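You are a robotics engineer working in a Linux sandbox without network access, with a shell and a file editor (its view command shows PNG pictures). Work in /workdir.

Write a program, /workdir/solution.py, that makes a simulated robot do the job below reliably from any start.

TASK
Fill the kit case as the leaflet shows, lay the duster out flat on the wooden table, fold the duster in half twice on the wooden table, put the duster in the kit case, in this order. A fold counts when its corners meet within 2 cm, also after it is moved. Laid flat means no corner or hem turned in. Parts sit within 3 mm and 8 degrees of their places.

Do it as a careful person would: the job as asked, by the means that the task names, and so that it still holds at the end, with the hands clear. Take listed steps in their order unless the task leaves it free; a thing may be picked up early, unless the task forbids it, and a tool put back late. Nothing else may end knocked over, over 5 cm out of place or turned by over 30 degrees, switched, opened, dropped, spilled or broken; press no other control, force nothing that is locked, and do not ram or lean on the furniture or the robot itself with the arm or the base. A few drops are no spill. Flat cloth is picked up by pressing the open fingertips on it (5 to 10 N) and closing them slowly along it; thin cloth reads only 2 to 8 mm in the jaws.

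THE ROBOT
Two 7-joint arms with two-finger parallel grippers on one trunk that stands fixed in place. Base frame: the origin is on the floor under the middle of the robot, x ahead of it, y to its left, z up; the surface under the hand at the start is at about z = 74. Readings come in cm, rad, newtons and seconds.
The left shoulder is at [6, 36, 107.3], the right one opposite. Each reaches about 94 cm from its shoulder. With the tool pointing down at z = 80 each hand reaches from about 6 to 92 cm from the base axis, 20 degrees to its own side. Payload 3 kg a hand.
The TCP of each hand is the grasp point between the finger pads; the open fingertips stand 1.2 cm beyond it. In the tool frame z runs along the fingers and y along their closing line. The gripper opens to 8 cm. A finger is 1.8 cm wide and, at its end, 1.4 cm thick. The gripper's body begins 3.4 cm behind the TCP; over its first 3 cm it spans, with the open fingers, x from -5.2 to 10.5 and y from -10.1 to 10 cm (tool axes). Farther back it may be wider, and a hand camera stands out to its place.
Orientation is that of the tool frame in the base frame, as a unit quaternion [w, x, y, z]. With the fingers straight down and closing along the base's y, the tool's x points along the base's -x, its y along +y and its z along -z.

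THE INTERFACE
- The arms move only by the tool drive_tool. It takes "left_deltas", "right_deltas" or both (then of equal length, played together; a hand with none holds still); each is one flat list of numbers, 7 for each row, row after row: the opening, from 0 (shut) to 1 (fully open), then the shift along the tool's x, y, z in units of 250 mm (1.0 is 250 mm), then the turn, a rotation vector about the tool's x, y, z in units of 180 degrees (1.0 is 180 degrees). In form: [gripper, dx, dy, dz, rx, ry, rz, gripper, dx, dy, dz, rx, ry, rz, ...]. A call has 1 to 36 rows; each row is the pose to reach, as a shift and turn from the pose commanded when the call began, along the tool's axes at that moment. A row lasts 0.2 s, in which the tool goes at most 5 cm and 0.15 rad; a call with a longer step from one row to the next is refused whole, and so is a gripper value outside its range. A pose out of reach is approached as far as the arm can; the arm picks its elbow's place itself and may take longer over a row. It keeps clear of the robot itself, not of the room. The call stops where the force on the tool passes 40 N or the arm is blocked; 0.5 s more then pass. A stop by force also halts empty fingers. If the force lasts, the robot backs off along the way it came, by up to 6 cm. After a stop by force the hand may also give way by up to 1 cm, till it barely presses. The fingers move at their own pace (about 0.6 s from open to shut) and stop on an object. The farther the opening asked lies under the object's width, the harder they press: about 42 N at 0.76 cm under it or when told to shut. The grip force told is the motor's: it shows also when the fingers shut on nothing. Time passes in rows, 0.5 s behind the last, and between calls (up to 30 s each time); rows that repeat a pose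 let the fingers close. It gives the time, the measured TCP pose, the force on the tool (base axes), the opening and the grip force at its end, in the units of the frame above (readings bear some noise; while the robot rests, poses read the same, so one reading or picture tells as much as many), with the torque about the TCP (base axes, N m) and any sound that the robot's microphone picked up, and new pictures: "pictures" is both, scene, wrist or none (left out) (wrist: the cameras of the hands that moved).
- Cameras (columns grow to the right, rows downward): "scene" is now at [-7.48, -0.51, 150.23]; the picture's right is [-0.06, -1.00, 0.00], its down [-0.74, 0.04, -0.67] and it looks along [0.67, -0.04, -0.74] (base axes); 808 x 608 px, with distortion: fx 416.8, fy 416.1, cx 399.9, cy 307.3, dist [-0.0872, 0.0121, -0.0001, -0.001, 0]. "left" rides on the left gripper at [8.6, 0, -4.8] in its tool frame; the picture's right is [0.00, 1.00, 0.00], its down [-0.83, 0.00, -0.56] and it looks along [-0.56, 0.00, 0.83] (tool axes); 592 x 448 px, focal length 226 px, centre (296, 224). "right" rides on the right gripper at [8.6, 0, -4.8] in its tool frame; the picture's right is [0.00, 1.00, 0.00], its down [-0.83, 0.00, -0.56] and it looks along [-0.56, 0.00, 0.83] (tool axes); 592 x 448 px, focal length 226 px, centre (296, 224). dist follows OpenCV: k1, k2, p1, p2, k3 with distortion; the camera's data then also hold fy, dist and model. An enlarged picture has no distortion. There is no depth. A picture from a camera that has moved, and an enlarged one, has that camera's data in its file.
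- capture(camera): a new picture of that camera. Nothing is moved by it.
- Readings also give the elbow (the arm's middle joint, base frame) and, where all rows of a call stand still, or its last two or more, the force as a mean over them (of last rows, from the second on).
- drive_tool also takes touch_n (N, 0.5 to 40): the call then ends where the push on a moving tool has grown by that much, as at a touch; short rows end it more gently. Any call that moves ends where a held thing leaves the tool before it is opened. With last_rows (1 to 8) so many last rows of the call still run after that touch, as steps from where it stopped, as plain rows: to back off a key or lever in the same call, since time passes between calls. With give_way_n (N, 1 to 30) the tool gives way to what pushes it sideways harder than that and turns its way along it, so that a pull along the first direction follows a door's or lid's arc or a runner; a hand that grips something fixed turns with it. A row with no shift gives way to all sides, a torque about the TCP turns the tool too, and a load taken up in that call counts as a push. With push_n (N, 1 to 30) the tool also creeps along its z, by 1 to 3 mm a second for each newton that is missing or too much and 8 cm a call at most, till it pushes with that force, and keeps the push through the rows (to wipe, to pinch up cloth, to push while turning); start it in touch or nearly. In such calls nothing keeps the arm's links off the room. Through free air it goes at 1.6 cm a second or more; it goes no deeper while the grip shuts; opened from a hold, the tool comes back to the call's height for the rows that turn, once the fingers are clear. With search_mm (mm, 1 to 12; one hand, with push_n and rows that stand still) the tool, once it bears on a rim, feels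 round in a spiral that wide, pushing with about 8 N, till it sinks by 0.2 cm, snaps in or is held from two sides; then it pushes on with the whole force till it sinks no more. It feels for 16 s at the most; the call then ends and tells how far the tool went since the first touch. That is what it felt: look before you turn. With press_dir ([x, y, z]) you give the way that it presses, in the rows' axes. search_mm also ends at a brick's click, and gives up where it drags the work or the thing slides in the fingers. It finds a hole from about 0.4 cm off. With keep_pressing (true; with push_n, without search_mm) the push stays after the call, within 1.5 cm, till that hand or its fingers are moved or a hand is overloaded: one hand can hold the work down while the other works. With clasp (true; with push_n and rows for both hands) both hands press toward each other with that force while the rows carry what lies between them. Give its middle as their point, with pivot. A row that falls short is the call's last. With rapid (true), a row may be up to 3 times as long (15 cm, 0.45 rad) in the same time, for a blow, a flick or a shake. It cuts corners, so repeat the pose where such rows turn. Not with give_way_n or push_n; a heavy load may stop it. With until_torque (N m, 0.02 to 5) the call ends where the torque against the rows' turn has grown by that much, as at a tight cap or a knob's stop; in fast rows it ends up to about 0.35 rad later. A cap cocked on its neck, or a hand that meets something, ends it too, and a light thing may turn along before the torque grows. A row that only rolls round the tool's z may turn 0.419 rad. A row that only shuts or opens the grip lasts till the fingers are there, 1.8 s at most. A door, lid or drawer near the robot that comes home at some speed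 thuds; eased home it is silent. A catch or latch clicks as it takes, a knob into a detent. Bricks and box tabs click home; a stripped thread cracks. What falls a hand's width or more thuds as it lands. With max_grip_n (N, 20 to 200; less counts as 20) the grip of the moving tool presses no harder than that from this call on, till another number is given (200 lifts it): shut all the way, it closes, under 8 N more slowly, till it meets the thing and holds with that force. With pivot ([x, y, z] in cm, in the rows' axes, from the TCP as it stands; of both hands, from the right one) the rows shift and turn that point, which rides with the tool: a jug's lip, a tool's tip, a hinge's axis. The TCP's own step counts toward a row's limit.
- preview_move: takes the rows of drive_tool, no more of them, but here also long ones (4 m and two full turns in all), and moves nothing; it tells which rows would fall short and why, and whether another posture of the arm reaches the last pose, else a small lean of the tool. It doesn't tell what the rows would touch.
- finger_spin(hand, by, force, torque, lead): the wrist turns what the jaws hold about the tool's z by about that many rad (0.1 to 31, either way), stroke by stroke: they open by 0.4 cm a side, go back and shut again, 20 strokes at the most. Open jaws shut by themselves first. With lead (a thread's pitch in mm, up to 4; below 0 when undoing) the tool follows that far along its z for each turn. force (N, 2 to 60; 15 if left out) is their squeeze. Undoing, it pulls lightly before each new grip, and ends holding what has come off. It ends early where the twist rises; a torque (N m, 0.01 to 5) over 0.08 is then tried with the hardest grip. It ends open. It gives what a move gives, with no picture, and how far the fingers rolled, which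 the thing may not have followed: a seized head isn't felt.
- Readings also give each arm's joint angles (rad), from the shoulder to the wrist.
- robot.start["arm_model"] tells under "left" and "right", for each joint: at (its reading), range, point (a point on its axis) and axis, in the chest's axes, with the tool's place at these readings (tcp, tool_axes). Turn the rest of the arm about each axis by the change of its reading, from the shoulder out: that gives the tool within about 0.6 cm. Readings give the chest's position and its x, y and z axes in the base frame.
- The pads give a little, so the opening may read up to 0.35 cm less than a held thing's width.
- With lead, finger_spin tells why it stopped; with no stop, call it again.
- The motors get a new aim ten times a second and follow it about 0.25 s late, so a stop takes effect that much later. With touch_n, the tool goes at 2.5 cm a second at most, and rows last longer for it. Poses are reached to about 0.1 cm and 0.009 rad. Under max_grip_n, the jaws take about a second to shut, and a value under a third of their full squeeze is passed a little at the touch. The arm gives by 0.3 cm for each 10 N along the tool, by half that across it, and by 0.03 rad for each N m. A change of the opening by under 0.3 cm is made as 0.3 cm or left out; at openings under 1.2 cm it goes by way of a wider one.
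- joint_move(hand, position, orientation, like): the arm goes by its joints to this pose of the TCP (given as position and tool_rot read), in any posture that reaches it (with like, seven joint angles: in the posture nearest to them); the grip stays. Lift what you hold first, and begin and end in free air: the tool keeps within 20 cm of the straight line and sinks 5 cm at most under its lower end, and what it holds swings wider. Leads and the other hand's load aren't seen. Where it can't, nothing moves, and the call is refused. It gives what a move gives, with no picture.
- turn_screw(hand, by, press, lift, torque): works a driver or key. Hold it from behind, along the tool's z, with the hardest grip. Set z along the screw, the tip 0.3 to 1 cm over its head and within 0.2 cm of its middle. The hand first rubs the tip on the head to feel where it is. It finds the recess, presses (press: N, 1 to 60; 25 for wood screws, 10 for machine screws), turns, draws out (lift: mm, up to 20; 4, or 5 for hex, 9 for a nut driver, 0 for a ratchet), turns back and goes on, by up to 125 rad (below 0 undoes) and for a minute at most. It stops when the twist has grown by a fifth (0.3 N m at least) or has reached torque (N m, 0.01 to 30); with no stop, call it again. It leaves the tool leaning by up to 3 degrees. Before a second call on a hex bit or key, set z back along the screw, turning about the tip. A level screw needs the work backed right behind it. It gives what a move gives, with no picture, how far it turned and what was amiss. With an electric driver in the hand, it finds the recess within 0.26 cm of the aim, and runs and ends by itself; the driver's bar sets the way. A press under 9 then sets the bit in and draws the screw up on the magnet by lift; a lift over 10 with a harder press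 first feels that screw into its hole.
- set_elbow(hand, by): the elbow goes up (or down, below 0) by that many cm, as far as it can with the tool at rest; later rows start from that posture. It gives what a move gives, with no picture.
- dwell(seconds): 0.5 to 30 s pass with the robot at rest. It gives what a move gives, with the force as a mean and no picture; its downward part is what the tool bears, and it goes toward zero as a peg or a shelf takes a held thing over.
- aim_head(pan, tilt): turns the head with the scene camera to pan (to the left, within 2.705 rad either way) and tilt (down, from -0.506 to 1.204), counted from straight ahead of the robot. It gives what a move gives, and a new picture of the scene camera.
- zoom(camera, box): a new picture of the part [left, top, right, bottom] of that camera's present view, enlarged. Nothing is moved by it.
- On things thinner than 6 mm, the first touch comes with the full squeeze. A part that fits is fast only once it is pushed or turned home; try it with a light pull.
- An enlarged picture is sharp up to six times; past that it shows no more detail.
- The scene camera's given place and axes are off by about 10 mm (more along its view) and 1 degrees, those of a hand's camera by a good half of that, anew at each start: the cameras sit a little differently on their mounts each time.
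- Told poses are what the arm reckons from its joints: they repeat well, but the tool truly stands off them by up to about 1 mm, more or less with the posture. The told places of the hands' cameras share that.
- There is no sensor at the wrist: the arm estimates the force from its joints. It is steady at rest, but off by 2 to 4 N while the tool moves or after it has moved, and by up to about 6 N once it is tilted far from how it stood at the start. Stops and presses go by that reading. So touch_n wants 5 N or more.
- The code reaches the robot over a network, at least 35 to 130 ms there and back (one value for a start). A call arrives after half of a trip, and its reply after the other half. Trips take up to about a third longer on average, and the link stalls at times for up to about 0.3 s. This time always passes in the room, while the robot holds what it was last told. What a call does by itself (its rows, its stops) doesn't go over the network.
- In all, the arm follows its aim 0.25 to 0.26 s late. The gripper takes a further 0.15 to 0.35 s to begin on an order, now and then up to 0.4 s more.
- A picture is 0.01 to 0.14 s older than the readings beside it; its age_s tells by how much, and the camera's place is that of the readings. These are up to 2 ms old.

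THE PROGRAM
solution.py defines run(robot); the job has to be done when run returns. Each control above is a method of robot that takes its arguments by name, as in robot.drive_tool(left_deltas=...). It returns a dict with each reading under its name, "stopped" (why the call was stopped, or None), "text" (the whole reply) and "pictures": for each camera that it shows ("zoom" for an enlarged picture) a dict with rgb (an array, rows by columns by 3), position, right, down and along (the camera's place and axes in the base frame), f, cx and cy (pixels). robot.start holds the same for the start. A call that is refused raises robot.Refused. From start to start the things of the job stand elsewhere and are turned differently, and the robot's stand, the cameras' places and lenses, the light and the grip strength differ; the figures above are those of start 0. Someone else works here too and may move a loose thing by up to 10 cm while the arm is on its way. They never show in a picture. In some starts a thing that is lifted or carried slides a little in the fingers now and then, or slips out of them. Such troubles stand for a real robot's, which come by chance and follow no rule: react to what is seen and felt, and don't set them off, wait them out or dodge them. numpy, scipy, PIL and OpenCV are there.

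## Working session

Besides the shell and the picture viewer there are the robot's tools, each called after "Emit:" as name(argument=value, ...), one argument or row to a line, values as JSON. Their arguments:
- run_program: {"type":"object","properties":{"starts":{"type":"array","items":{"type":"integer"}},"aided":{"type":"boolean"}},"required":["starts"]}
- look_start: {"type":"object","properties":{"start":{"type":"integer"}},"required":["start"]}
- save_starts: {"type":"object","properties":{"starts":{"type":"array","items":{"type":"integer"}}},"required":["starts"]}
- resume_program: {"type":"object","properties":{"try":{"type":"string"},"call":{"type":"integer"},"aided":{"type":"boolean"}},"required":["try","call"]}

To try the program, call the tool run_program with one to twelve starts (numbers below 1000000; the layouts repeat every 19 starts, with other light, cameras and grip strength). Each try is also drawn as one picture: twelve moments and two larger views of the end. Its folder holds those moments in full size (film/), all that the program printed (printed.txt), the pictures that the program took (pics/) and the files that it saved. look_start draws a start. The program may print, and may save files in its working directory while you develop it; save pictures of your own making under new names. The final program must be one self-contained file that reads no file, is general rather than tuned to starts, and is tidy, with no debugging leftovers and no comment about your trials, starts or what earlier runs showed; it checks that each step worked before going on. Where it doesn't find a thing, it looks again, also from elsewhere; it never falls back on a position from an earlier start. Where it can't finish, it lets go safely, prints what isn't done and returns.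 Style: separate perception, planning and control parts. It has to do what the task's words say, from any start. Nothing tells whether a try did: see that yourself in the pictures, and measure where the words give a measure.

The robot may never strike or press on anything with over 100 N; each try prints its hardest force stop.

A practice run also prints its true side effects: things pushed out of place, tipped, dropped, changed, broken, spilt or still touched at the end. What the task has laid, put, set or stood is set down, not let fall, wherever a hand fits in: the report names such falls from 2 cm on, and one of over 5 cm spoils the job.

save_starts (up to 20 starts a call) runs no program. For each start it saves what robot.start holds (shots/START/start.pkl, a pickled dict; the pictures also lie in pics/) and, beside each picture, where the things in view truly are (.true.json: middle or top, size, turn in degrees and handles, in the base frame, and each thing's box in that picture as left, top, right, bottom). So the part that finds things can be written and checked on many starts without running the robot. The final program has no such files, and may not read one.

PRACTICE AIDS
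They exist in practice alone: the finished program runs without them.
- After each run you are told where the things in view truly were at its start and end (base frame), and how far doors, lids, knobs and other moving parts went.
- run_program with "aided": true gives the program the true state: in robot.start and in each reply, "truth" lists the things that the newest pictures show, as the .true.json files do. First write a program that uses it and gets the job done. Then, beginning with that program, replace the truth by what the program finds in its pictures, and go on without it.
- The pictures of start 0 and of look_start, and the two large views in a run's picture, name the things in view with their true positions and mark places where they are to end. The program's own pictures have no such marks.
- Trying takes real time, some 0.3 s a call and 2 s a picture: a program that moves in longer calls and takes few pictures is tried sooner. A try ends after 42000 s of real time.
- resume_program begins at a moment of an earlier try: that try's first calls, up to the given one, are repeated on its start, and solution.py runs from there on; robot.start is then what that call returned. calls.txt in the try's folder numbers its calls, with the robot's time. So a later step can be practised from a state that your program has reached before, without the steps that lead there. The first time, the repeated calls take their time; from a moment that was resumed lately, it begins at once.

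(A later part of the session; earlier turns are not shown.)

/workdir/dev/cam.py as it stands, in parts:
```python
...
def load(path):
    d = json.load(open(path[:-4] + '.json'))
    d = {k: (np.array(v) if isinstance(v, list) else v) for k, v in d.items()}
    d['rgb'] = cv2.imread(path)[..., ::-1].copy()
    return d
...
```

```bash
cd /workdir && cat src/c_case.py dev/x_cloth.py dev/e4.py
```

```text
# The kit case, measured from its middle: x runs from the tray to the rack of sockets.
RACK_Z = TABLE_Z + 4.0
CASE_HALF = np.array([15.0, 10.8])
RIM_Z = TABLE_Z + 2.6
TRAY_MIDDLE = np.array([-4.3, 0.0])
TRAY_HALF = np.array([10.2, 10.3])
TRAY_Z = TABLE_Z + 0.4
ROW_X = 11.23
HOLES = {"bottle": (8.2, 1.65), "tube": (4.1, 1.25), "tin": (-0.3, 1.95), "brush": (-4.5, 1.0)}
SLOT = (np.array([ROW_X, -8.4]), np.array([2.95, 0.9]))
LABEL = (np.array([7.38, 0.0]), np.array([0.66, 4.5]))
RACK_LOW, RACK_HIGH = np.array([6.3, -10.4]), np.array([14.5, 10.4])


class Case:
    def __init__(self, x, y, yaw):
        self.middle, self.yaw = np.array([x, y]), yaw

    def place(self, local, z=RACK_Z):
        local = np.asarray(local, float)[..., :2]
        flat = self.middle + local @ about(UP, self.yaw)[:2, :2].T
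        return np.concatenate([flat, np.full_like(flat[..., :1], z)], -1)

    def local(self, points):
        return (np.asarray(points, float)[..., :2] - self.middle) @ about(UP, self.yaw)[:2, :2]

    def socket(self, name, z=RACK_Z):
        return self.place([ROW_X, HOLES[name][0]] if name in HOLES else SLOT[0], z)

    def rack_corners(self):
        return self.place(list(itertools.product(*zip(RACK_LOW, RACK_HIGH))))

    def edges(self, names):
        """Points on the named sockets' and the label's edges; normals point to the bright side."""
        points, normals = [], []
        ring = np.array([heading(a) for a in range(0, 360, 10)])
        for name in names:
            if name in HOLES:
                points.append([ROW_X, HOLES[name][0]] + HOLES[name][1] * ring)
                normals.append(ring)
        for (middle, half), sign in [(LABEL, -1)] + [(SLOT, 1)] * ("cartridge" in names):
            for normal in (heading(a) for a in range(0, 360, 90)):
                spread = np.linspace(-0.8, 0.8, 10)[:, None] * perp(normal)
                points.append(middle + (normal + spread) * half)
                normals.append(np.tile(sign * normal, (10, 1)))
        return self.place(np.vstack(points)), Case(0, 0, self.yaw).place(np.vstack(normals), 0)


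ALL_SOCKETS = (*HOLES, "cartridge")


def match_rack(picture, low, high, cell, yaws):
    """The case whose rack best matches the picture between `low` and `high`, and the match."""
    plan = Plan(picture, low, high, RACK_Z, cell)
    grey = brightness(plan.rgb)
    best = (-1.0, None)
    for yaw in yaws:
        frame = Case(0, 0, yaw)
        corners = frame.rack_corners()[:, :2]
        origin = corners.min(0)
        spans = (np.arange(a, b, cell) for a, b in zip(origin, corners.max(0)))
        local = frame.local(np.stack(np.meshgrid(*spans, indexing="ij"), -1))
        model = np.full(local.shape[:2], 0.5, np.float32)
        for y, radius in HOLES.values():
            model[np.linalg.norm(local - [ROW_X, y], axis=-1) < radius] = 0.15
        for (middle, half), shade in ((SLOT, 0.15), (LABEL, 0.7)):
            model[np.all(np.abs(local - middle) < half, axis=-1)] = shade
        inside = np.all((local > RACK_LOW) & (local < RACK_HIGH), axis=-1).astype(np.float32)
        scores = cv2.matchTemplate(grey, model, cv2.TM_CCOEFF_NORMED, mask=inside)
        scores[~np.isfinite(scores) | (scores > 1)] = 0
        if scores.max() > best[0]:
            shift = np.array(np.unravel_index(scores.argmax(), scores.shape)) * cell
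            best = (float(scores.max()), Case(*(plan.low + shift - origin), yaw))
    return best[1], best[0]


def edge_misfit(picture, points, traced):
    """How far (cm) the model's points lie from the edges traced for them."""
    pixels, across, scale, strength = traced
    misfit = ((picture.project(points) - pixels) * across).sum(1) / scale
    return misfit[strength > 0.25 * np.percentile(strength, 70)]


def trace_rack(picture, guess):
    """The edges of the empty rack in a picture whose camera is only roughly known."""
    corners = guess.rack_corners()[:, :2]
    case, score = match_rack(picture, corners.min(0) - 4, corners.max(0) + 4, 0.12, [guess.yaw])
    if score < 0.6:
        return None
    points, normals = case.edges(ALL_SOCKETS)
    grey, mount = brightness(picture.rgb), np.zeros(6)
    for reach in (0.6, 0.3, 0.2):
        traced = trace_edges(picture.remounted(mount), grey, points, normals, reach)
        mount = optimize.least_squares(
            lambda m: np.r_[edge_misfit(picture.remounted(m), points, traced) / 0.02,
                            m / [3, 3, 3, 0.1, 0.1, 0.1]], mount, loss="soft_l1").x
    return traced


def calibrate(views, guess, fixed=False):
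    """The camera's mount and the case's place from (picture, traced edges) of several poses.

    With `fixed`, the case is known to stand at `guess`. Also returns the typical misfit in cm.
    """
    start = np.array([*guess.middle, guess.yaw])
    leeway = np.r_[[0.5] * 3, [0.012] * 3, [0.01] * 3 if fixed else [5.0] * 3]

    def misfits(q):
        points = Case(*(start + q[6:])).edges(ALL_SOCKETS)[0]
        return np.concatenate([edge_misfit(picture.remounted(q[:6]), points, traced)
                               for picture, traced in views])

    q = optimize.least_squares(lambda q: np.r_[misfits(q) / 0.1, q / leeway], np.zeros(9),
                               loss="soft_l1", x_scale=leeway).x
    return q[:6], Case(*(start + q[6:])), float(np.median(np.abs(misfits(q))))


def refine_case(picture, case, names, reach=0.5):
    """The case shifted so that the named empty sockets fit the picture, or None if they don't."""
    grey = brightness(picture.rgb)
    for reach in (reach, 0.25, 0.15):
        points, normals = case.edges(names)
        traced = trace_edges(picture, grey, points, normals, reach)
        if np.count_nonzero(traced[3]) < 25:
            return None
        fit = optimize.least_squares(
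            lambda s: edge_misfit(picture, points + np.r_[s, 0], traced) / 0.02, np.zeros(2),
            loss="cauchy")
        case = Case(*(case.middle + fit.x), case.yaw)
    return case if np.median(np.abs(fit.fun)) < 2.5 else None
import pickle
LOG = open('log.txt', 'a')
def log(*a):
    print(*a, file=LOG); LOG.flush()
np.set_printoptions(precision=2, suppress=True, linewidth=200)

class Arms:
    def __init__(self, robot):
        self.robot = robot
        self.state = dict(robot.start)
        self.grip = {h: (1.0 if self.state[h + '_gripper_width'] > 7.5 else 0. if self.state[h + '_gripper_width'] < 1 else self.state[h + '_gripper_width'] / 8) for h in HANDS}
    def pose(self, h): return Pose.read(self.state, h)
    def width(self, h): return self.state[h + '_gripper_width']
    def force(self, h): return np.array(self.state[h + '_ft_force'])
    def send(self, rows, **opt):
        args = {}
        for h, rr in rows.items():
            now = self.pose(h)
            args[h + '_deltas'] = [float(v) for p, g in rr for v in (g, *(now.axes.T @ (p.position - now.position) / 25), *(turn_between(now.axes, p.axes) / np.pi))]
            self.grip[h] = rr[-1][1]
        rep = self.robot.drive_tool(**args, **opt)
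        self.state.update(rep)
        if rep['stopped']: log('   STOP', rep['time'], rep['stopped'])
        return rep
    def follow(self, paths, step=4.0, grip=None, **opt):
        paths = {h: (p if isinstance(p, list) else [p]) for h, p in paths.items()}
        g = {h: self.grip[h] if grip is None else grip for h in paths}
        rows = {h: [] for h in paths}
        last = {h: self.pose(h) for h in paths}
        for k in range(len(next(iter(paths.values())))):
            n = 1
            for h in paths:
                n = max(n, dist(last[h].position, paths[h][k].position) / step, np.linalg.norm(turn_between(last[h].axes, paths[h][k].axes)) / .135)
            n = int(np.ceil(n))
            for h in paths:
                rows[h] += [(last[h].toward(paths[h][k], (i + 1) / n), g[h]) for i in range(n)]
                last[h] = paths[h][k]
        N = len(next(iter(rows.values())))
        pics = opt.pop('pictures', 'none')
        for a in range(0, N, 36):
            rep = self.send({h: r[a:a + 36] for h, r in rows.items()}, pictures=pics if a + 36 >= N else 'none', **opt)
            if rep['stopped']: break
        return rep
    def jaws(self, hands, to, rows=1, **opt):
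        return self.send({h: [(self.pose(h), float(g)) for g in np.linspace(self.grip[h], to, rows + 1)[1:]] for h in hands}, **opt)
    def brief(self, hands):
        return f"t={self.state['time']} " + ' | '.join(f"{h} {self.pose(h).position} F={self.force(h)} w={self.width(h)}" for h in hands)

def thing(rep, name):
    for t in rep.get('truth', []):
        if t['name'] == name: return t

def project(c, P):
    P = np.asarray(P, float) - c['position']; z = np.maximum(P @ c['along'], 1e-3)
    return np.stack([c['f'] * (P @ c['right']) / z + c['cx'], c['f'] * (P @ c['down']) / z + c['cy']], -1)
RES = .125
class Top:
    def __init__(s, c, x0, x1, y0, y1):
        s.x1, s.y1 = x1, y1
        X, Y = np.meshgrid(np.arange(x1, x0, -RES), np.arange(y1, y0, -RES), indexing='ij')
        uv = project(c, np.stack([X, Y, np.full_like(X, 74.2)], -1)).astype(np.float32) - .5
        s.rgb = cv2.remap(np.ascontiguousarray(c['rgb']), uv[..., 0], uv[..., 1], cv2.INTER_CUBIC)
        f = cv2.GaussianBlur(s.rgb.astype(np.float32), (0, 0), 1)
        blue = (f[..., 2] - f[..., 0]) / (f[..., 2] + f[..., 0] + 20)
        lab, n = ndimage.label(blue > .1)
        k = np.argmax(ndimage.sum(blue > .35, lab, range(1, n + 1))) + 1
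        s.mask = ndimage.binary_fill_holes(lab == k).astype(np.uint8)
        con = max(cv2.findContours(s.mask, cv2.RETR_EXTERNAL, cv2.CHAIN_APPROX_NONE)[0], key=len)
        s.outline = s.xy(con[:, 0])
        s.poly = s.xy(cv2.approxPolyDP(con, .6 / RES, True)[:, 0])
        s.area = s.mask.sum() * RES ** 2
        s.centre = s.xy(np.argwhere(s.mask)[:, ::-1]).mean(0)
    def xy(s, uv): return np.stack([s.x1 - uv[..., 1] * RES, s.y1 - uv[..., 0] * RES], -1)
    def px(s, p): return (int((s.y1 - p[1]) / RES), int((s.x1 - p[0]) / RES))
    def inward(s, p, r=4):
        P = s.xy(np.argwhere(s.mask)[:, ::-1]); return unit(P[np.linalg.norm(P - p, axis=1) < r].mean(0) - p)

class Job:
    def __init__(s, robot):
        s.robot = robot; s.a = Arms(robot); s.n = 0
        s.tx, s.ty = (thing(robot.start, 'wooden table') or thing(robot.capture(camera='scene'), 'wooden table'))['top'][:2]
        s.yc = max(s.ty + 10, 3)
    def park(s, h): return Pose((35, SIDE[h] * 42, 108), tool_axes(0))
    def look(s, tag, y=None):
        a = s.a
        y = s.yc + 5 if y is None else y
        a.follow({h: a.pose(h).raised_to(max(a.pose(h).position[2], 88)) for h in HANDS})
        rep = a.follow({'left': Pose((s.tx - 20, y, 116), tool_axes(0, 20)), 'right': s.park('right')}, grip=1., pictures='wrist')
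        top = Top(rep['pictures']['left'], s.tx - 40, s.tx + 12, s.ty - 15, s.ty + 55.5)
        t = thing(rep, 'duster'); s.truth = t
        log(tag, 'call t', rep['time'], 'area', round(top.area), t and (t['own_corners'], t['lies_open'], t['top_z']))
        top.im = top.rgb[..., ::-1].copy()
        for p in top.poly: cv2.circle(top.im, top.px(p), 2, (0, 255, 255), -1)
        if t:
            for k, p in enumerate(t['own_corners']):
                cv2.circle(top.im, top.px(p), 4, (0, 0, 255), 1); cv2.putText(top.im, str(k), top.px(p), 0, .5, (0, 0, 255), 1)
        s.n += 1; top.name = f'top_{s.n:02d}_{tag}.png'
        cv2.imwrite(top.name, top.im)
        return top
    def mark(s, top, *pts):
        for p in pts: cv2.drawMarker(top.im, top.px(p), (0, 255, 0), cv2.MARKER_TILTED_CROSS, 10, 1)
        cv2.imwrite(top.name, top.im)
    def pinch(s, poses, op=.5, push=6, rows=10, pics='none'):
        a = s.a; H = list(poses)
        a.follow({h: [poses[h].raised_to(max(90, a.pose(h).position[2] - 15)), poses[h].raised_to(83)] for h in H}, grip=op)
        a.follow({h: poses[h].raised_to(76.2) for h in H}, step=2)
        a.jaws(H, op, 4, push_n=push, pictures=pics)
        log('  pressed', a.brief(H))
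        rep = a.jaws(H, 0, rows, push_n=push, pictures=pics)
        log('  shut', a.brief(H))
        if rep['stopped']:
            a.jaws(H, 0, 2); log('  shut again', a.brief(H))
    def yaw_for(s, h, closing):
        # tool yaw whose closing line has this bearing
        c = -SIDE[h] * 30
        return c + wrap(closing - 90 - c, 180)
    def hang_and_lay(s, top, p):
        a = s.a
        inw = top.inward(p); g = p + inw * 1.8; s.mark(top, g)
        h = 'left' if g[1] > -5 else 'right'
        if h == 'right': a.follow({'left': s.park('left')})
        s.pinch({h: Pose(at(g, 75), tool_axes(s.yaw_for(h, bearing(inw) + 90)))})
        x = s.tx - 18; sg = SIDE[h]; y0 = s.yc - sg * 20 + 4; ax = tool_axes(0)
        a.follow({h: [a.pose(h).raised_to(90), Pose((x, y0, 123), ax)]}, step=3, pictures='scene')
        log('  hung', a.brief([h]))
        a.follow({h: [Pose((x, y0 + sg * 2, 116), ax), Pose((x, y0 + sg * 22, 92), ax), Pose((x, y0 + sg * 43, 76.5), ax)]}, step=2.5)
        a.jaws([h], .5)
    def spread_and_lay(s, top, p, q, known=None):
        a = s.a
        if p[1] < q[1]: p, q = q, p
        G = {}
        for h, c in zip(HANDS, (p, q)):
            inw = top.inward(c); g = c + inw * 1.8; s.mark(top, g)
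            G[h] = Pose(at(g, 75), tool_axes(s.yaw_for(h, bearing(inw) + 90)))
        s.pinch(G, pics='wrist')
        d = dist(G['left'].position, G['right'].position)
        ax = {h: tool_axes(-SIDE[h] * 0) for h in HANDS}
        def both(x, z, d): return {h: Pose((x, s.yc + SIDE[h] * d / 2, z), ax[h]) for h in HANDS}
        def path(*w): return {h: [k[h] for k in w] for h in HANDS}
        d = max(d - 2, 23)
        a.follow(path({h: G[h].raised_to(90) for h in HANDS}, both(s.tx - 14, 110, d)), step=3)
        log('  up', a.brief(HANDS))
        a.follow(both(s.tx - 14, 110, 44), step=.5, touch_n=6, pictures='scene')
        d = dist(a.pose('left').position, a.pose('right').position)
        log('  taut', d, a.brief(HANDS))
        d -= .7
        a.follow(path(both(s.tx - 2, 109, d), both(s.tx - 3, 104, d), both(s.tx - 17, 88, d), both(s.tx - 31, 76.2, d)), step=2)
        a.jaws(HANDS, .4)
        return d

def corner_list(top):
    P = top.poly; n = len(P); out = []
    sgn = np.sign(np.sum(P[:, 0] * np.roll(P[:, 1], -1) - P[:, 1] * np.roll(P[:, 0], -1)))
    for i in range(n):
        u, v = P[i - 1] - P[i], P[(i + 1) % n] - P[i]
        ang = np.degrees(np.arctan2(sgn * (v[0] * u[1] - v[1] * u[0]), u @ v)) % 360
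        out.append((P[i], ang, np.linalg.norm(u), np.linalg.norm(v)))
    return out
def run(robot):
    j = Job(robot); a = j.a
    top = j.look('start', j.ty + 30)
    p = top.outline[np.argmin(top.outline[:, 0])]
    j.hang_and_lay(top, p)
    top = j.look('kite')
    A = top.outline[np.argmax(top.outline[:, 1])]
    r = np.linalg.norm(top.outline - A, axis=1); C = top.outline[np.argmax(r)]
    ax = unit(C - A); side = np.abs((top.outline - A) @ perp(ax))
    Q = top.outline[np.argmax(np.where(r > min(33, r.max() - 3), side, -1))]
    log('A', A, 'C', C, 'Q', Q, r.max())
    j.spread_and_lay(top, A, Q)
    for k in range(2):
        top = j.look(f'lay{k}')
        cs = corner_list(top)
        log([(c[0].round(1).tolist(), round(c[1]), round(c[2], 1), round(c[3], 1)) for c in cs if c[1] < 150])
        T = np.array(j.truth['own_corners'])[:, :2]
        best = None
        for i in range(4):
            p, q = T[i], T[(i + 1) % 4]
            ex = max(np.linalg.norm(top.outline - v, axis=1).min() for v in (p, q))
            sc = dist(p, q) - 5 * ex - .08 * abs(wrap(bearing(q - p) - 90, 180))
            if best is None or sc > best[0]: best = (sc, p, q)
        log('pair', best)
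        j.spread_and_lay(top, best[1], best[2])
    j.look('end')
```

View /workdir/start0/pics/000_scene.png

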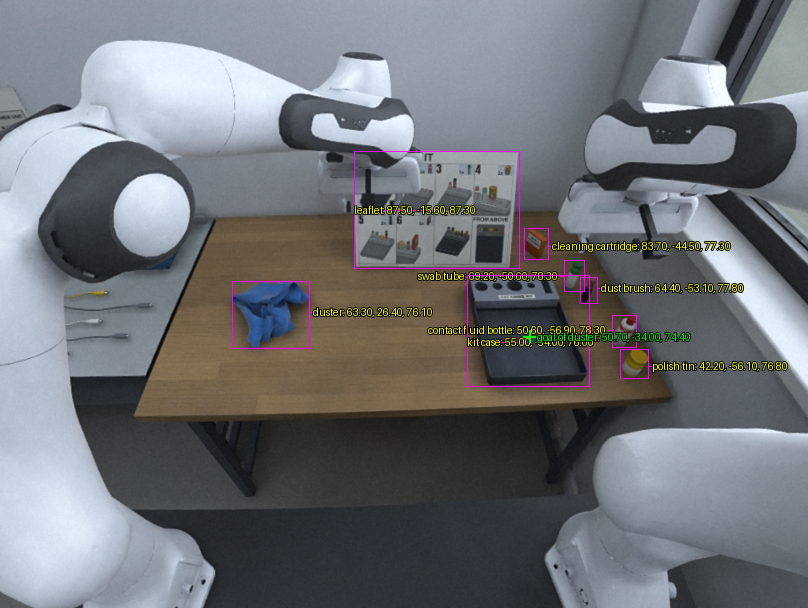

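```bash
cd /workdir && cat dev/cam.py dev/tops.py dev/crop.py dev/mont.py dev/t_cal.py dev/e6.py; cat runs/005_start0/log.txt; ls runs/005_start0 runs/007_start0
```

```text
import numpy as np, cv2, json, pickle
def load(path):
    d = json.load(open(path[:-4] + '.json'))
    d = {k: (np.array(v) if isinstance(v, list) else v) for k, v in d.items()}
    d['rgb'] = cv2.imread(path)[..., ::-1].copy()
    return d
def proj(c, P):
    P = np.asarray(P, float) - c['position']
    z = P @ c['along']; x = P @ c['right'] / z; y = P @ c['down'] / z
    if 'dist' in c:
        k1, k2, p1, p2, k3 = c['dist']; r2 = x * x + y * y
        s = 1 + k1 * r2 + k2 * r2 ** 2 + k3 * r2 ** 3
        x, y = x * s + 2 * p1 * x * y + p2 * (r2 + 2 * x * x), y * s + p1 * (r2 + 2 * y * y) + 2 * p2 * x * y
    return np.stack([c['f'] * x + c['cx'], c.get('fy', c['f']) * y + c['cy']], -1)
def ortho(c, x0, x1, y0, y1, z, res):
    X, Y = np.meshgrid(np.arange(x1, x0, -res), np.arange(y1, y0, -res), indexing='ij')
    uv = proj(c, np.stack([X, Y, np.full_like(X, z)], -1)).astype(np.float32) - .5
    return cv2.remap(c['rgb'], uv[..., 0], uv[..., 1], cv2.INTER_CUBIC)
def truth(i):
    th = {}
    for c in ('scene', 'left', 'right'):
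        for t in json.load(open(f'/workdir/shots/{i}/pics/000_{c}.true.json'))['things']:
            th[t['name'] + ('_top' if 'top' in t else '')] = t
    return th
import sys, glob, cv2, numpy as np
# usage: tops.py run-prefix scale first last [starts...]
run, sc, a, b = sys.argv[1], float(sys.argv[2]), int(sys.argv[3]), int(sys.argv[4])
dirs = sorted(glob.glob(f'runs/{run}_*'), key=lambda d: int(''.join(ch for ch in d.split('start')[1].split('_')[0] if ch.isdigit())))
if len(sys.argv) > 5: dirs = [d for d in dirs if d.split('start')[1] in sys.argv[5:]]
rows = []
for d in dirs:
    r = []
    for f in sorted(glob.glob(d + '/top_*.*g'))[a:b]:
        im = cv2.resize(cv2.imread(f), None, fx=sc, fy=sc, interpolation=cv2.INTER_AREA)
        cv2.putText(im, d.split('start')[1] + ' ' + f.split('top_')[1][:-4], (3, 12), 0, .42, (255, 255, 255), 1)
        r.append(im)
    if r:
        H = max(i.shape[0] for i in r)
        rows.append(np.hstack([np.pad(i, ((0, H - i.shape[0]), (0, 2), (0, 0))) for i in r]))
W = max(r.shape[1] for r in rows)
out = np.vstack([np.pad(r, ((0, 2), (0, W - r.shape[1]), (0, 0))) for r in rows])
cv2.imwrite('v/a.png', out); print(out.shape)
import sys, cv2, numpy as np
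# usage: crop.py cols scale l t r b files...
cols, sc = int(sys.argv[1]), float(sys.argv[2]); l, t, r, b = map(int, sys.argv[3:7])
ims = []
for f in sys.argv[7:]:
    im = cv2.resize(cv2.imread(f)[t:b, l:r], None, fx=sc, fy=sc, interpolation=cv2.INTER_CUBIC if sc > 1 else cv2.INTER_AREA)
    p = f.split('/'); cv2.putText(im, p[1].split('start')[-1] + ' ' + p[-1][:-4], (3, 12), 0, .42, (0, 255, 255), 1); ims.append(np.pad(im, ((0, 2), (0, 2), (0, 0))))
while len(ims) % cols: ims.append(np.zeros_like(ims[0]))
cv2.imwrite('v/a.png', np.vstack([np.hstack(ims[k:k + cols]) for k in range(0, len(ims), cols)]))
import sys, cv2, numpy as np
# usage: mont.py out cols width files...
out, cols, w = sys.argv[1], int(sys.argv[2]), int(sys.argv[3])
ims = []
for f in sys.argv[4:]:
    im = cv2.imread(f)
    h = int(w * .7568)
    s = min(w / im.shape[1], h / im.shape[0])
    im = cv2.resize(im, None, fx=s, fy=s, interpolation=cv2.INTER_AREA if s < 1 else cv2.INTER_CUBIC)
    c = np.zeros((h, w, 3), np.uint8); c[:im.shape[0], :im.shape[1]] = im[:h, :w]
    p = f.split('/')
    cv2.putText(c, (p[1] + ' ' if len(p) > 2 else '') + p[-1][:-4], (5, 15), 0, .5, (0, 255, 255), 1)
    ims.append(c)
while len(ims) % cols: ims.append(np.zeros_like(ims[0]))
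cv2.imwrite(out, np.vstack([np.hstack(ims[k:k + cols]) for k in range(0, len(ims), cols)]))
import pickle, glob, time
exec(''.join(open(f).read() for f in sorted(glob.glob('src/[abc]_*.py'))))
np.set_printoptions(precision=3, suppress=True, linewidth=200)
M = {}
for f in sorted(glob.glob('runs/007*/data.pkl')):
    D = pickle.load(open(f, 'rb')); c = np.array([D['txy'][0] - 15, D['txy'][1] - 27.5])
    t = time.time()
    g, sc = match_rack(Picture.read(D['first_right']), (35, -75), (100, 0), .25, range(-30, 31, 5))
    V = [(p, trace_rack(p, g)) for p in (Picture.read(D[n + '_z']) for n in ('r0', 'r1', 'r2', 'r3'))]
    mr, case, e = calibrate(V, g)
    V = [(p, trace_rack(p, g)) for p in (Picture.read(D[n + '_z']) for n in ('l0', 'l1', 'l2'))]
    ml, _, e2 = calibrate(V, case, True)
    print(f[9:16], 'first', g.middle - c, g.yaw, round(sc, 2), 'case', case.middle - c, round(case.yaw, 2), mr[:3], round(e, 3), ml[:3], round(e2, 3), round(time.time() - t, 1))
    M[f] = (mr, ml, case.middle)
pickle.dump(M, open('dev/mounts.pkl', 'wb'))
D = pickle.load(open('runs/007_start0/data.pkl', 'rb')); mr = M['runs/007_start0/data.pkl'][0]
# views flattened onto candidate wall planes
rows = []
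for dy in (0, 2, 4, 6):
    r = []
    for n in ('first_right', 'p0', 'p1', 'p2'):
        p = Picture.read(D[n]).remounted(mr)
        Z, X = np.meshgrid(np.arange(115, 60, -.25), np.arange(120, 20, -.25), indexing='ij')
        im = p.sample(p.project(np.stack([X, np.full_like(X, -62.5 - dy), Z], -1)))
        im = np.clip(im[..., ::-1] * 1.3, 0, 255).astype(np.uint8).copy()
        for z in range(70, 115, 10): cv2.putText(im, f'{z}-', (0, (115 - z) * 4 + 4), 0, .35, (0, 255, 255), 1)
        for x in range(30, 120, 10): cv2.putText(im, f'|{x}', ((120 - x) * 4 - 2, 215), 0, .35, (0, 255, 255), 1)
        r.append(im)
    rows.append(np.hstack(r))
cv2.imwrite('v/a.png', np.vstack(rows))
def run(robot):
    j = Job(robot); a = j.a; tx, ty = j.tx, j.ty
    D = {}
    def keep(name, rep, cam):
        D[name] = dict(rep['pictures'][cam]); D[name]['state'] = {k: v for k, v in a.state.items() if k.startswith(('left', 'right'))}
    def shot(name, h, p, yaw, pitch=0, target=None, half=12):
        rep = a.follow({h: Pose(p, tool_axes(yaw, pitch))}, pictures='wrist')
        keep(name, rep, h); log(name, a.brief([h]), np.round(p, 1))
        if target is not None:
            c = rep['pictures'][h]
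            uv = project(c, [[target[0] + i * 4, target[1] + k * 11, 78] for i in (-1, 1) for k in (-1, 1)])
            box = [int(max(uv[:, 0].min() - 8, 0)), int(max(uv[:, 1].min() - 8, 0)), int(min(uv[:, 0].max() + 8, 592)), int(min(uv[:, 1].max() + 8, 448))]
            keep(name + '_z', robot.zoom(camera=h, box=box), 'zoom')
    rep = a.follow({'left': Pose((38, 30, 114), tool_axes(0, 0)), 'right': Pose((40, -34, 114), tool_axes(0, 0))}, pictures='both')
    for c in ('left', 'right', 'scene'): keep('first_' + c, rep, c)
    B = np.array([tx - 4, ty - 27.5])
    shot('r0', 'right', (B[0] - 8, B[1], 108), 0, 10, B)
    shot('r1', 'right', (B[0] - 4, B[1] + 2, 94), 0, 10, B)
    shot('r2', 'right', (B[0] - 6, B[1] - 2, 100), 70, 10, B)
    shot('r3', 'right', (B[0] - 6, B[1] + 3, 100), -80, 10, B)
    shot('p0', 'right', (tx - 20, ty - 42, 102), -80, 15)
    shot('p1', 'right', (tx + 2, ty - 42, 106), -80, 15)
    shot('p2', 'right', (tx - 12, ty - 40, 112), -20, 10)
    a.follow({'right': Pose((30, -42, 112), tool_axes(0))})
    shot('l0', 'left', (B[0] - 8, B[1] + 24, 108), -90, 0, B)
    shot('l1', 'left', (B[0] - 12, B[1] + 20, 104), -30, 0, B)
    shot('l2', 'left', (B[0] - 6, B[1] + 22, 104), -140, 0, B)
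    if abs(tx - 70) < 1 and abs(ty + 6.5) < 1:
        for k, yaw in enumerate((-90, 0, -180)):
            a.follow({'left': Pose((45, 10, 105), tool_axes(yaw)), 'right': Pose((45, -22, 112), about([1, 0, 0], 50) @ tool_axes(90))}, pictures='wrist')
            keep(f'hand{k}', robot.zoom(camera='right', box=[176, 130, 416, 310]), 'zoom')
    D['truth'] = robot.start['truth']; D['txy'] = (tx, ty)
    pickle.dump(D, open('data.pkl', 'wb'))
start call t 4.2 area 230 ([[58.1, 19.7, 74.2], [51.3, 28.1, 74.8], [67.1, 22.5, 79.4], [64.8, 20.5, 74.1]], 0.21, 80.1)
  pressed t=10.3 left [53.26 27.96 75.63] F=[-0.9  0.3  0.9] w=4.0
   STOP 12.9 stopped in row 5 (left hand): the force on the tool passed its limit at 40 N (the readings are from after the stop); the commanded pose is now the measured one
  shut t=12.9 left [53.24 27.97 75.22] F=[-2.2 -2.1  1.6] w=1.91
  shut again t=18.7 left [53.25 27.98 75.22] F=[-2.2 -2.1  1.7] w=0.29
  hung t=23.9 left [ 52.16 -12.53 122.9 ] F=[ 0.1  0.2 -0.7] w=0.29
kite call t 34.9 area 476 ([[49.3, 12.8, 74.1], [51.3, 32.3, 76.4], [51.1, 10.4, 74.2], [67.8, -2.7, 74.2]], 0.42, 78.4)
A [53.62 33.25] C [64.62 -6.  ] Q [52.75  0.25] 40.762268091949935
  pressed t=41.9 left [53.64 31.43 75.47] F=[-0.7 -0.5  0.6] w=3.98 | right [53.75  1.74 75.71] F=[0.4 0.  1.3] w=4.0
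  shut t=47.3 left [53.72 31.41 75.2 ] F=[-3.2 -2.4  6.3] w=0.23 | right [53.78  1.82 75.36] F=[ 0.  -1.6  7.5] w=0.15
  up t=51.6 left [ 55.91  17.46 109.94] F=[-1.2 -1.2 -0.7] w=0.21 | right [ 56.08 -10.51 109.75] F=[ 0.   0.  -0.2] w=0.15
   STOP 53.5 stopped in row 6 (left hand): the force on the tool changed by as much as was asked; the commanded pose now lies on the row's line, as far along as the tool got
  taut 31.92060933002376 t=53.5 left [ 55.9   19.49 109.96] F=[-0.4 -3.9  0.3] w=0.21 | right [ 56.   -12.43 109.79] F=[0.5 2.1 0.2] w=0.15
lay0 call t 65.3 area 741 ([[52.3, -7.7, 74.1], [36.3, 19.4, 74.5], [65.3, 9.8, 74.1], [53.5, -21.3, 74.1]], 0.68, 76.7)
[([64.8, 9.6], 90, np.float64(22.0), np.float64(30.0)), ([36.1, 18.8], 67, np.float64(30.0), np.float64(33.1)), ([39.0, -14.2], 123, np.float64(33.1), np.float64(9.8)), ([47.6, -18.9], 139, np.float64(9.8), np.float64(2.3)), ([53.6, -20.8], 84, np.float64(4.4), np.float64(10.5))]
pair (np.float64(28.71526943516116), array([65.3,  9.8]), array([ 53.5, -21.3]))
  pressed t=72.4 left [63.72  8.98 75.62] F=[-0.5 -1.5  1.6] w=3.96 | right [ 53.16 -19.51  75.4 ] F=[ 0.4 -0.8  0.9] w=3.96
  shut t=77.0 left [63.77  9.   75.38] F=[-1.1 -0.5  6.4] w=0.21 | right [ 53.23 -19.5   75.4 ] F=[-1.   0.4  4.7] w=0.0
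  up t=81.2 left [ 55.89  17.57 109.81] F=[-1.7 -3.6  0. ] w=0.21 | right [ 56.11 -10.63 109.73] F=[ 0.7 -1.3 -0.2] w=0.0
  taut 43.980090950337974 t=85.1 left [ 56.01  25.48 109.94] F=[-2.8 -0.7  2.5] w=0.21 | right [ 56.05 -18.5  110.02] F=[0.4 0.4 0.2] w=0.0
lay1 call t 97.2 area 334 ([[57.7, 12.4, 74.1], [62.7, 28.4, 79.7], [34.9, 23.2, 78.3], [63.6, 26.8, 76.1]], 0.31, 79.7)
[([64.8, 29.8], 122, np.float64(9.9), np.float64(1.7)), ([63.9, 31.2], 138, np.float64(1.7), np.float64(6.2)), ([36.9, 29.1], 121, np.float64(6.7), np.float64(5.6)), ([34.5, 24.0], 104, np.float64(5.6), np.float64(2.4)), ([36.4, 22.5], 131, np.float64(2.4), np.float64(4.3)), ([53.5, 10.6], 95, np.float64(2.5), np.float64(4.1)), ([57.2, 12.4], 99, np.float64(4.1), np.float64(2.3)), ([59.6, 16.5], 128, np.float64(3.5), np.float64(4.5))]
pair (np.float64(20.421869623299315), array([34.9, 23.2]), array([63.6, 26.8]))
  pressed t=105.0 left [62.03 27.54 75.89] F=[-0.8 -0.9  4.8] w=3.96 | right [36.4  24.22 75.43] F=[ 0.5 -1.1  1.9] w=4.0
  shut t=113.6 left [62.03 27.64 75.66] F=[-0.2 -1.   6.1] w=0.4 | right [36.5  24.29 75.36] F=[ 1.  -0.7  7.1] w=0.87
  up t=117.5 left [60.09 23.54 96.55] F=[-2.6 -1.   1.5] w=0.39 | right [42.11 14.91 95.4 ] F=[ 0.5 -0.8 -0.7] w=0.84
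   STOP 125.5 stopped in row 36 (right hand): the force on the tool changed by as much as was asked; the commanded pose now lies on the row's line, as far along as the tool got
  taut 26.00712786910542 t=125.5 left [ 58.2   24.31 102.48] F=[-4.2 -4.2  1.1] w=0.39 | right [ 48.27   0.28 101.91] F=[0.4 3.5 1. ] w=0.89
end call t 140.3 area 515 ([[59.4, 27.3, 74.2], [32.8, 18.7, 72.8], [35.9, -11.4, 76.2], [37.0, 18.6, 75.7]], 0.48, 76.9)
runs/005_start0:
calls.txt
film
film.png
log.txt
pics
printed.txt
solution.py
top_01_start.png
top_02_kite.png
top_03_lay0.png
top_04_lay1.png
top_05_end.png

runs/007_start0:
calls.txt
data.pkl
film
film.png
log.txt
pics
printed.txt
solution.py
```

```bash
cd /workdir && grep -h "^end call\|^lay1 call" runs/005_*/log.txt | cut -c1-150; cat runs/005_*/printed.txt | grep -v "^$" | cut -c1-300 | head -30; python3 dev/tops.py 005 0.55 3 5 1 2 3 6; python3 - <<'E'
import json
print([t for t in json.load(open('/workdir/shots/0/pics/000_scene.true.json'))['things'] if t['name']=='duster'])
E
```

```text
lay1 call t 97.2 area 334 ([[57.7, 12.4, 74.1], [62.7, 28.4, 79.7], [34.9, 23.2, 78.3], [63.6, 26.8, 76.1]], 0.31, 79.7)
end call t 140.3 area 515 ([[59.4, 27.3, 74.2], [32.8, 18.7, 72.8], [35.9, -11.4, 76.2], [37.0, 18.6, 75.7]], 0.48, 76.9)
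lay1 call t 91.2 area 279 ([[48.3, 15.7, 74.1], [63.1, 13.5, 74.1], [32.9, 15.6, 75.7], [62.9, 17.2, 74.1]], 0.26, 78.9)
end call t 136.5 area 694 ([[60.7, 18.2, 74.1], [41.8, 13.1, 74.5], [45.4, -8.9, 75.4], [65.1, -3.8, 74.6]], 0.64, 77.7)
lay1 call t 90.3 area 344 ([[49.2, -16.1, 74.1], [58.4, -20.0, 74.4], [30.4, -16.8, 77.7], [57.9, -29.0, 76.1]], 0.3, 79.4)
end call t 119.7 area 1042 ([[64.1, -11.3, 74.1], [56.9, 16.3, 74.1], [30.6, 18.6, 75.3], [31.9, -12.8, 75.2]], 0.93, 75.6)
lay1 call t 98.5 area 342 ([[31.9, -18.8, 74.8], [57.6, -21.6, 74.1], [53.8, -4.9, 74.5], [58.9, -26.8, 74.1]], 0.3, 79.6)
end call t 135.1 area 280 ([[32.8, 24.5, 74.2], [56.4, 27.5, 75.8], [62.1, 29.5, 74.1], [56.9, 18.7, 74.1]], 0.26, 77.8)
lay1 call t 91.9 area 403 ([[63.0, 16.4, 74.1], [65.2, 42.7, 76.6], [41.4, 27.1, 77.8], [68.7, 34.3, 75.9]], 0.36, 79.8)
end call t 130.2 area 1044 ([[75.1, 20.6, 74.1], [42.0, 24.2, 75.1], [38.2, -6.9, 74.0], [69.9, -8.1, 74.1]], 0.92, 77.1)
lay1 call t 98.1 area 461 ([[63.2, 19.2, 74.1], [64.9, 43.6, 79.1], [36.9, 31.8, 75.1], [62.8, 36.7, 75.0]], 0.41, 79.8)
end call t 138.7 area 264 ([[71.0, -8.3, 74.1], [71.5, -7.9, 76.4], [40.6, -12.9, 74.1], [70.2, -10.4, 74.1]], 0.28, 80.1)
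lay1 call t 111.6 area 529 ([[65.8, 7.8, 74.3], [48.0, -15.1, 74.1], [70.6, 1.3, 74.1], [52.5, 27.5, 76.9]], 0.48, 77.2)
end call t 151.8 area 911 ([[50.6, 18.3, 74.7], [47.7, -11.6, 74.9], [77.4, -13.9, 74.1], [76.7, 18.9, 74.5]], 0.83, 76.3)
lay1 call t 98.0 area 333 ([[43.6, 19.4, 74.1], [59.2, 34.3, 76.0], [27.3, 30.5, 74.9], [56.7, 28.4, 75.1]], 0.31, 78.1)
Traceback (most recent call last):
  File "solution.py", line 276, in run
    j.spread_and_lay(top, best[1], best[2])
    ~~~~~~~~~~~~~~~~^^^^^^^^^^^^^^^^^^^^^^^
  File "solution.py", line 236, in spread_and_lay
    a.follow(both(s.tx - 14, 110, 44), step=.5, touch_n=6, pictures='scene')
    ~~~~~~~~^^^^^^^^^^^^^^^^^^^^^^^^^^^^^^^^^^^^^^^^^^^^^^^^^^^^^^^^^^^^^^^^
  File "solution.py", line 134, in follow
    rep = self.send({h: r[a:a + 36] for h, r in rows.items()}, pictures=pics if a + 36 >= N else 'none', **opt)
  File "solution.py", line 114, in send
    rep = self.robot.drive_tool(**args, **opt)
Refused: row 1 steps farther than a row can; nothing moved
(924, 624, 3)
[{'name': 'duster', 'centre': [63.3, 26.4, 76.1], 'corners': [[51.3, 28.1, 74.8], [65.8, 17.2, 75.7], [71.8, 19.9, 74.3], [66.7, 36.3, 76.2]], 'top_z': 80.1, 'own_corners': [[58.1, 19.7, 74.2], [51.3, 28.1, 74.8], [67.1, 22.5, 79.4], [64.8, 20.5, 74.1]], 'lies_open': 0.21, 'box': [232, 281, 309, 348]}]
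```

View /workdir/v/a.png

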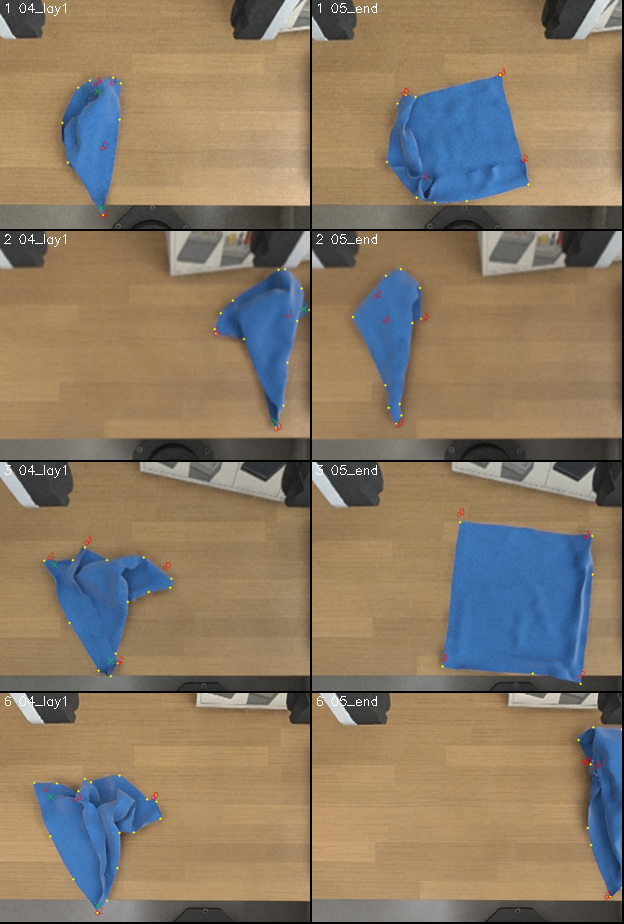

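```bash
cd /workdir && grep -l Refused runs/005_*/printed.txt; d=$(dirname $(grep -l Refused runs/005_*/printed.txt)); tail -5 $d/log.txt | cut -c1-250; tail -4 $d/calls.txt | cut -c1-900; grep -h "STOP" runs/00[456]*/log.txt | sed 's/.*STOP [0-9.]* //; s/row [0-9]*//; s/[0-9]* N//' | sort | uniq -c; grep -h -B1 -A1 "passed its limit" runs/00[456]*/log.txt | cut -c1-190 | head -40
```

```text
runs/005_start8/printed.txt
  pressed t=106.7 left [57.58 34.99 75.8 ] F=[-0.7  1.4  2.4] w=4.0 | right [28.86 31.39 75.24] F=[ 0.4 -0.4  3. ] w=4.0
   STOP 110.1 stopped in row 9 (left hand): the held thing left the tool; the commanded pose is now the measured one
  shut t=110.1 left [57.65 35.03 75.63] F=[0.3 0.2 1.8] w=0.38 | right [29.02 31.27 75.23] F=[ 2.3 -0.9  0. ] w=0.32
  shut again t=111.5 left [57.64 35.03 75.62] F=[0.5 0.2 1.8] w=0.26 | right [29.02 31.29 75.25] F=[ 2.2 -0.1 -0.8] w=0.26
  up t=113.9 left [55.89 31.73 94.97] F=[-0.8 -0.9 -0.4] w=0.26 | right [33.56 23.69 94.25] F=[ 1.4  0.5 -0.8] w=0.26
35 110.1 s drive_tool
36 111.5 s drive_tool
37 113.9 s drive_tool
38 118.8 s drive_tool
      8 stopped in  (left hand): the force on the tool changed by as much as was asked; the commanded pose now lies on the row's line, as far along as the tool got
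      3 stopped in  (left hand): the force on the tool passed its limit at  (the readings are from after the stop); the commanded pose is now the measured one
      3 stopped in  (left hand): the held thing left the tool; the commanded pose is now the measured one
      5 stopped in  (right hand): the force on the tool changed by as much as was asked; the commanded pose now lies on the row's line, as far along as the tool got
      2 stopped in  (right hand): the held thing left the tool; the commanded pose is now the measured one
  pressed t=10.3 left [53.26 27.96 75.63] F=[-0.9  0.3  0.9] w=4.0
   STOP 12.9 stopped in row 5 (left hand): the force on the tool passed its limit at 40 N (the readings are from after the stop); the commanded pose is now the measured one
  shut t=12.9 left [53.24 27.97 75.22] F=[-2.2 -2.1  1.6] w=1.91
--
  pressed t=40.5 left [49.93 33.35 75.24] F=[-0.8 -1.6  0.3] w=4.01 | right [47.04  3.7  75.58] F=[-1.1 -0.3  0.9] w=4.01
   STOP 43.8 stopped in row 7 (left hand): the force on the tool passed its limit at 40 N (the readings are from after the stop); the commanded pose is now the measured one
  shut t=43.8 left [50.   33.33 75.24] F=[-1.5 -0.8 -1.9] w=0.99 | right [47.16  3.81 75.51] F=[ 0.4 -0.6  2.3] w=1.26
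--
  pressed t=69.9 left [34.14 17.81 75.77] F=[-0.6 -2.1  1.6] w=4.01 | right [ 35.41 -12.29  75.44] F=[-0.9  0.2 -0.6] w=3.98
   STOP 73.1 stopped in row 7 (left hand): the force on the tool passed its limit at 63 N (the readings are from after the stop); the commanded pose is now the measured one
  shut t=73.1 left [34.16 17.71 75.55] F=[-0.9 -1.9  0.8] w=1.05 | right [ 35.44 -12.32  75.38] F=[-1.5 -0.7  2.3] w=1.09
```

```bash
cd /workdir && cat dev/e5.py; cut -c1-200 runs/006_start3/log.txt | head -50; python3 -c "
import pickle
s=pickle.load(open('shots/0/start.pkl','rb')); print(s.keys()); print(s['arm_model']); print(s['text'][:1500])"
```

```text
def run(robot):
    j = Job(robot); a = j.a; h = 'left'
    k = 0
    for (x, y, op, push, rows) in [(68, 14, .375, 6, 8), (62, 14, .5, 6, 10), (56, 14, .5, 10, 10), (50, 14, .5, 6, 25), (68, 4, .65, 6, 13), (62, 4, .28, 8, 6), (56, 4, .5, 3, 10), (50, 4, .5, 6, 3)]:
        P = Pose((x, y, 75), tool_axes(0))
        a.follow({h: P.raised_to(79)}, grip=op)
        a.follow({h: P.raised_to(75.7)})
        t0 = a.state['time']
        rep = a.jaws([h], op, 3, push_n=push)
        log(x, y, op, push, rows, 'pressed', a.brief([h]), rep.get('left_mean force'))
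        rep = a.jaws([h], 0, rows, push_n=push, pictures='wrist')
        if k == 0: log(rep['text'][-300:])
        k += 1
        log('    shut', a.brief([h]))
        a.follow({h: P.raised_to(76.5)})
        log('    lift', a.brief([h]))
        a.jaws([h], op)
        a.follow({h: P.raised_to(79)}, pictures='wrist')
    j.look('end')
68 14 0.375 6 8 pressed t=135.0 left [68.11 14.   75.36] F=[-0.8  0.9  8.7] w=3.04 [-0.56, 0.01, 4.22]
les: [0.295, -0.916, -0.422, 2.752, -0.351, 1.283, 0.136]
right_elbow: [-12.59, -45.2, 132.51]
left joints allow a turn about the tool's z of: [4.538, -2.269]
chest position: [-0.01, -0.01, 107.29]
chest axes: [[1.0, 0.0, 0.0001], [0.0, 1.0, 0.0], [-0.0001, 0.0, 1.0]]
head pan, tilt: [-0.033, 0.785]
    shut t=146.9 left [68.11 13.97 75.37] F=[0.9 0.  5.7] w=0.22
    lift t=147.7 left [67.9  14.06 76.09] F=[ 1.7  0.4 -0.8] w=0.22
62 14 0.5 6 10 pressed t=152.8 left [62.06 13.94 75.38] F=[-1.3  0.3  3.6] w=4.01 [-0.14, 0.31, 1.93]
    shut t=160.4 left [62.12 13.93 75.37] F=[0.5 1.9 5.9] w=0.23
    lift t=161.2 left [61.86 14.08 76.09] F=[ 0.3  0.2 -0.2] w=0.23
56 14 0.5 10 10 pressed t=166.4 left [56.04 13.87 75.36] F=[-2.5  1.3 13.8] w=4.04 [-1.5, 0.74, 8.78]
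   STOP 169.5 stopped in row 8 (left hand): the held thing left the tool; the commanded pose is now the measured one
    shut t=169.5 left [56.09 13.87 75.38] F=[0.3 0.2 0.6] w=0.74
    lift t=170.8 left [55.96 14.03 76.43] F=[ 1.1  0.2 -1.5] w=0.25
50 14 0.5 6 25 pressed t=175.8 left [50.07 14.02 75.43] F=[ 0.  -0.1  9.7] w=3.97 [0.42, 0.16, 4.73]
    shut t=190.1 left [50.04 13.97 75.45] F=[1.2 0.4 6.1] w=0.2
    lift t=190.9 left [49.94 14.09 76.14] F=[0.9 0.  0.2] w=0.2
68 4 0.65 6 13 pressed t=196.7 left [68.13  4.   75.36] F=[-1.1  0.8  5.2] w=5.18 [-0.22, 0.87, 3.41]
    shut t=206.6 left [68.23  4.01 75.35] F=[-0.2  0.5  6.2] w=0.24
    lift t=207.4 left [67.78  4.04 76.24] F=[ 0.8  0.1 -0.5] w=0.24
62 4 0.28 8 6 pressed t=213.5 left [62.14  3.9  75.37] F=[-1.6  2.2 10. ] w=2.2 [-0.86, 1.48, 6.53]
    shut t=217.0 left [62.17  3.88 75.37] F=[ 0.7 -0.8  7.6] w=0.22
    lift t=217.8 left [61.85  4.07 76.01] F=[ 1.2  0.1 -0.5] w=0.22
56 4 0.5 3 10 pressed t=222.8 left [56.09  3.96 75.37] F=[0.4 0.8 2.6] w=4.02 [0.49, 0.41, 0.72]
    shut t=230.8 left [56.13  3.92 75.37] F=[0.6 0.3 2.8] w=0.24
    lift t=231.5 left [55.94  4.05 76.3 ] F=[-0.5  0.   0.3] w=0.24
50 4 0.5 6 3 pressed t=236.9 left [50.03  3.96 75.35] F=[ 1.  -0.2  5.3] w=4.04 [0.87, -0.24, 3.49]
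    shut t=239.3 left [50.04  3.89 75.37] F=[ 0.  -0.2  7.7] w=0.23
    lift t=240.1 left [49.92  4.04 76.19] F=[1.3 0.  0.8] w=0.23
end call t 246.1 area 847 ([[75.6, 19.4, 74.1], [43.8, 22.2, 74.5], [39.8, -4.9, 74.4], [70.0, -6.9, 74.8]], 0.75, 77.3)
dict_keys(['stopped', 'text', 'time', 'left_position', 'left_tool_rot', 'left_ft_force', 'left_ft_torque', 'left_gripper_width', 'left_gripper_force', 'left_joint angles', 'left_elbow', 'right_position', 'right_tool_rot', 'right_ft_force', 'right_ft_torque', 'right_gripper_width', 'right_gripper_force', 'right_joint angles', 'right_elbow', 'chest position', 'chest axes', 'head pan, tilt', 'pictures', 'arm_model'])
{'left': {'at': [0.46914, 0.52011, 0.074, 1.47236, -0.04102, 1.15139, 0.54978], 'range': [[-2.86234, 2.86234], [-1.72788, 1.72788], [-2.86234, 2.86234], [0.10472, 3.03687], [-2.86234, 2.86234], [-0.57596, 3.12414], [-3.64774, 2.07694]], 'point': [[6.0, 36.0, 0.0], [6.0, 36.0, 0.0], [20.01, 28.9, 27.42], [26.1, 25.13, 23.33], [59.03, 5.33, 15.19], [59.03, 5.33, 15.19], [66.53, 0.74, 4.48]], 'axis': [[0.0, 0.0, -1.0], [0.4521, 0.892, 0.0], [-0.4433, 0.2247, -0.8678], [0.5081, 0.8605, -0.0368], [-0.7784, 0.4771, 0.408], [0.5228, 0.8525, 0.0006], [0.0005, -0.001, 1.0]], 'slides': [False, False, False, False, False, False, False], 'tcp': [66.52, 0.75, -5.52], 'tool_axes': [[-1.0, 0.0003, 0.0005], [0.0003, 1.0, 0.001], [-0.0005, 0.001, -1.0]]}, 'right': {'at': [-0.08116, -0.51522, 0.00122, 2.5494, 0.00035, 1.10811, -0.08186], 'range': [[-2.86234, 2.86234], [-1.72788, 1.72788], [-2.86234, 2.86234], [0.10472, 3.03687], [-2.86234, 2.86234], [-0.57596, 3.12414], [-3.64774, 2.07694]], 'point': [[6.0, -36.0, 0.0], [6.0, -36.0, 0.0], [-9.52, -34.74, 27.5], [-2.36, -35.31, 31.56], [35.55, -38.36, 21.78], [35.55, -38.36, 21.78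], [44.32, -39.06, 11.07]], 'axis': [[0.0, 0.0, 1.0], [0.081, 0.9967, 0.0], [-0.4911, 0.0399, 0.8702], [0.0799, 0.9968, -0.0006], [0.8916, -0.0718, -0.447], [0.0801, 0.9968, -0.0003], [-0.0007, -0.0002, -1.0]], 'slides': [False, False, False, False, False, False, False], 'tcp': [44.31, -39.07, 1.07], 'tool_axes': [[-1.0, -0.0017, 0.0007], [-0.0017, 1.0, -0.0002], [-0.0007, -0.0002, -1.0]]}}
time: 0.0
left_position: [66.51, 0.75, 101.78]
left_tool_rot: [0.0, 0.0, 1.0, 0.001]
left_ft_force: [0.0, 0.0, 0.0]
left_ft_torque: [0.0, 0.0, 0.0]
left_gripper_width: 8.0
left_gripper_force: 0.0
left_joint angles: [0.469, 0.52, 0.073, 1.473, -0.04, 1.152, 0.55]
left_elbow: [26.12, 25.08, 130.59]
right_position: [44.3, -39.06, 108.37]
right_tool_rot: [0.0, -0.001, 1.0, 0.0]
right_ft_force: [0.0, 0.0, 0.0]
right_ft_torque: [0.0, 0.0, 0.0]
right_gripper_width: 8.0
right_gripper_force: 0.1
right_joint angles: [-0.08, -0.515, 0.002, 2.55, 0.0, 1.108, -0.082]
right_elbow: [-2.39, -35.29, 138.9]
chest position: [-0.02, 0.0, 107.3]
chest axes: [[1.0, 0.0, 0.0], [0.0, 1.0, 0.0], [0.0, 0.0, 1.0]]
head pan, tilt: [-0.056, 0.831]
```

```bash
cd /workdir && ls runs/006_start3/pics | grep png | tail -22 | tr '\n' ' '; f=$(ls runs/006_start3/pics/*left.png | tail -17); python3 dev/crop.py 4 1.3 190 190 400 400 $(echo $f | cut -d' ' -f1,2,11,12,13,14,15,16)
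```

```text
062_left.png 062_right.png 067_left.png 071_left.png 075_left.png 079_left.png 083_left.png 087_left.png 091_left.png 095_left.png 099_left.png 103_left.png 107_left.png 111_left.png 115_left.png 119_left.png 123_left.png 126_left.png 129_left.png 129_right.png 
```

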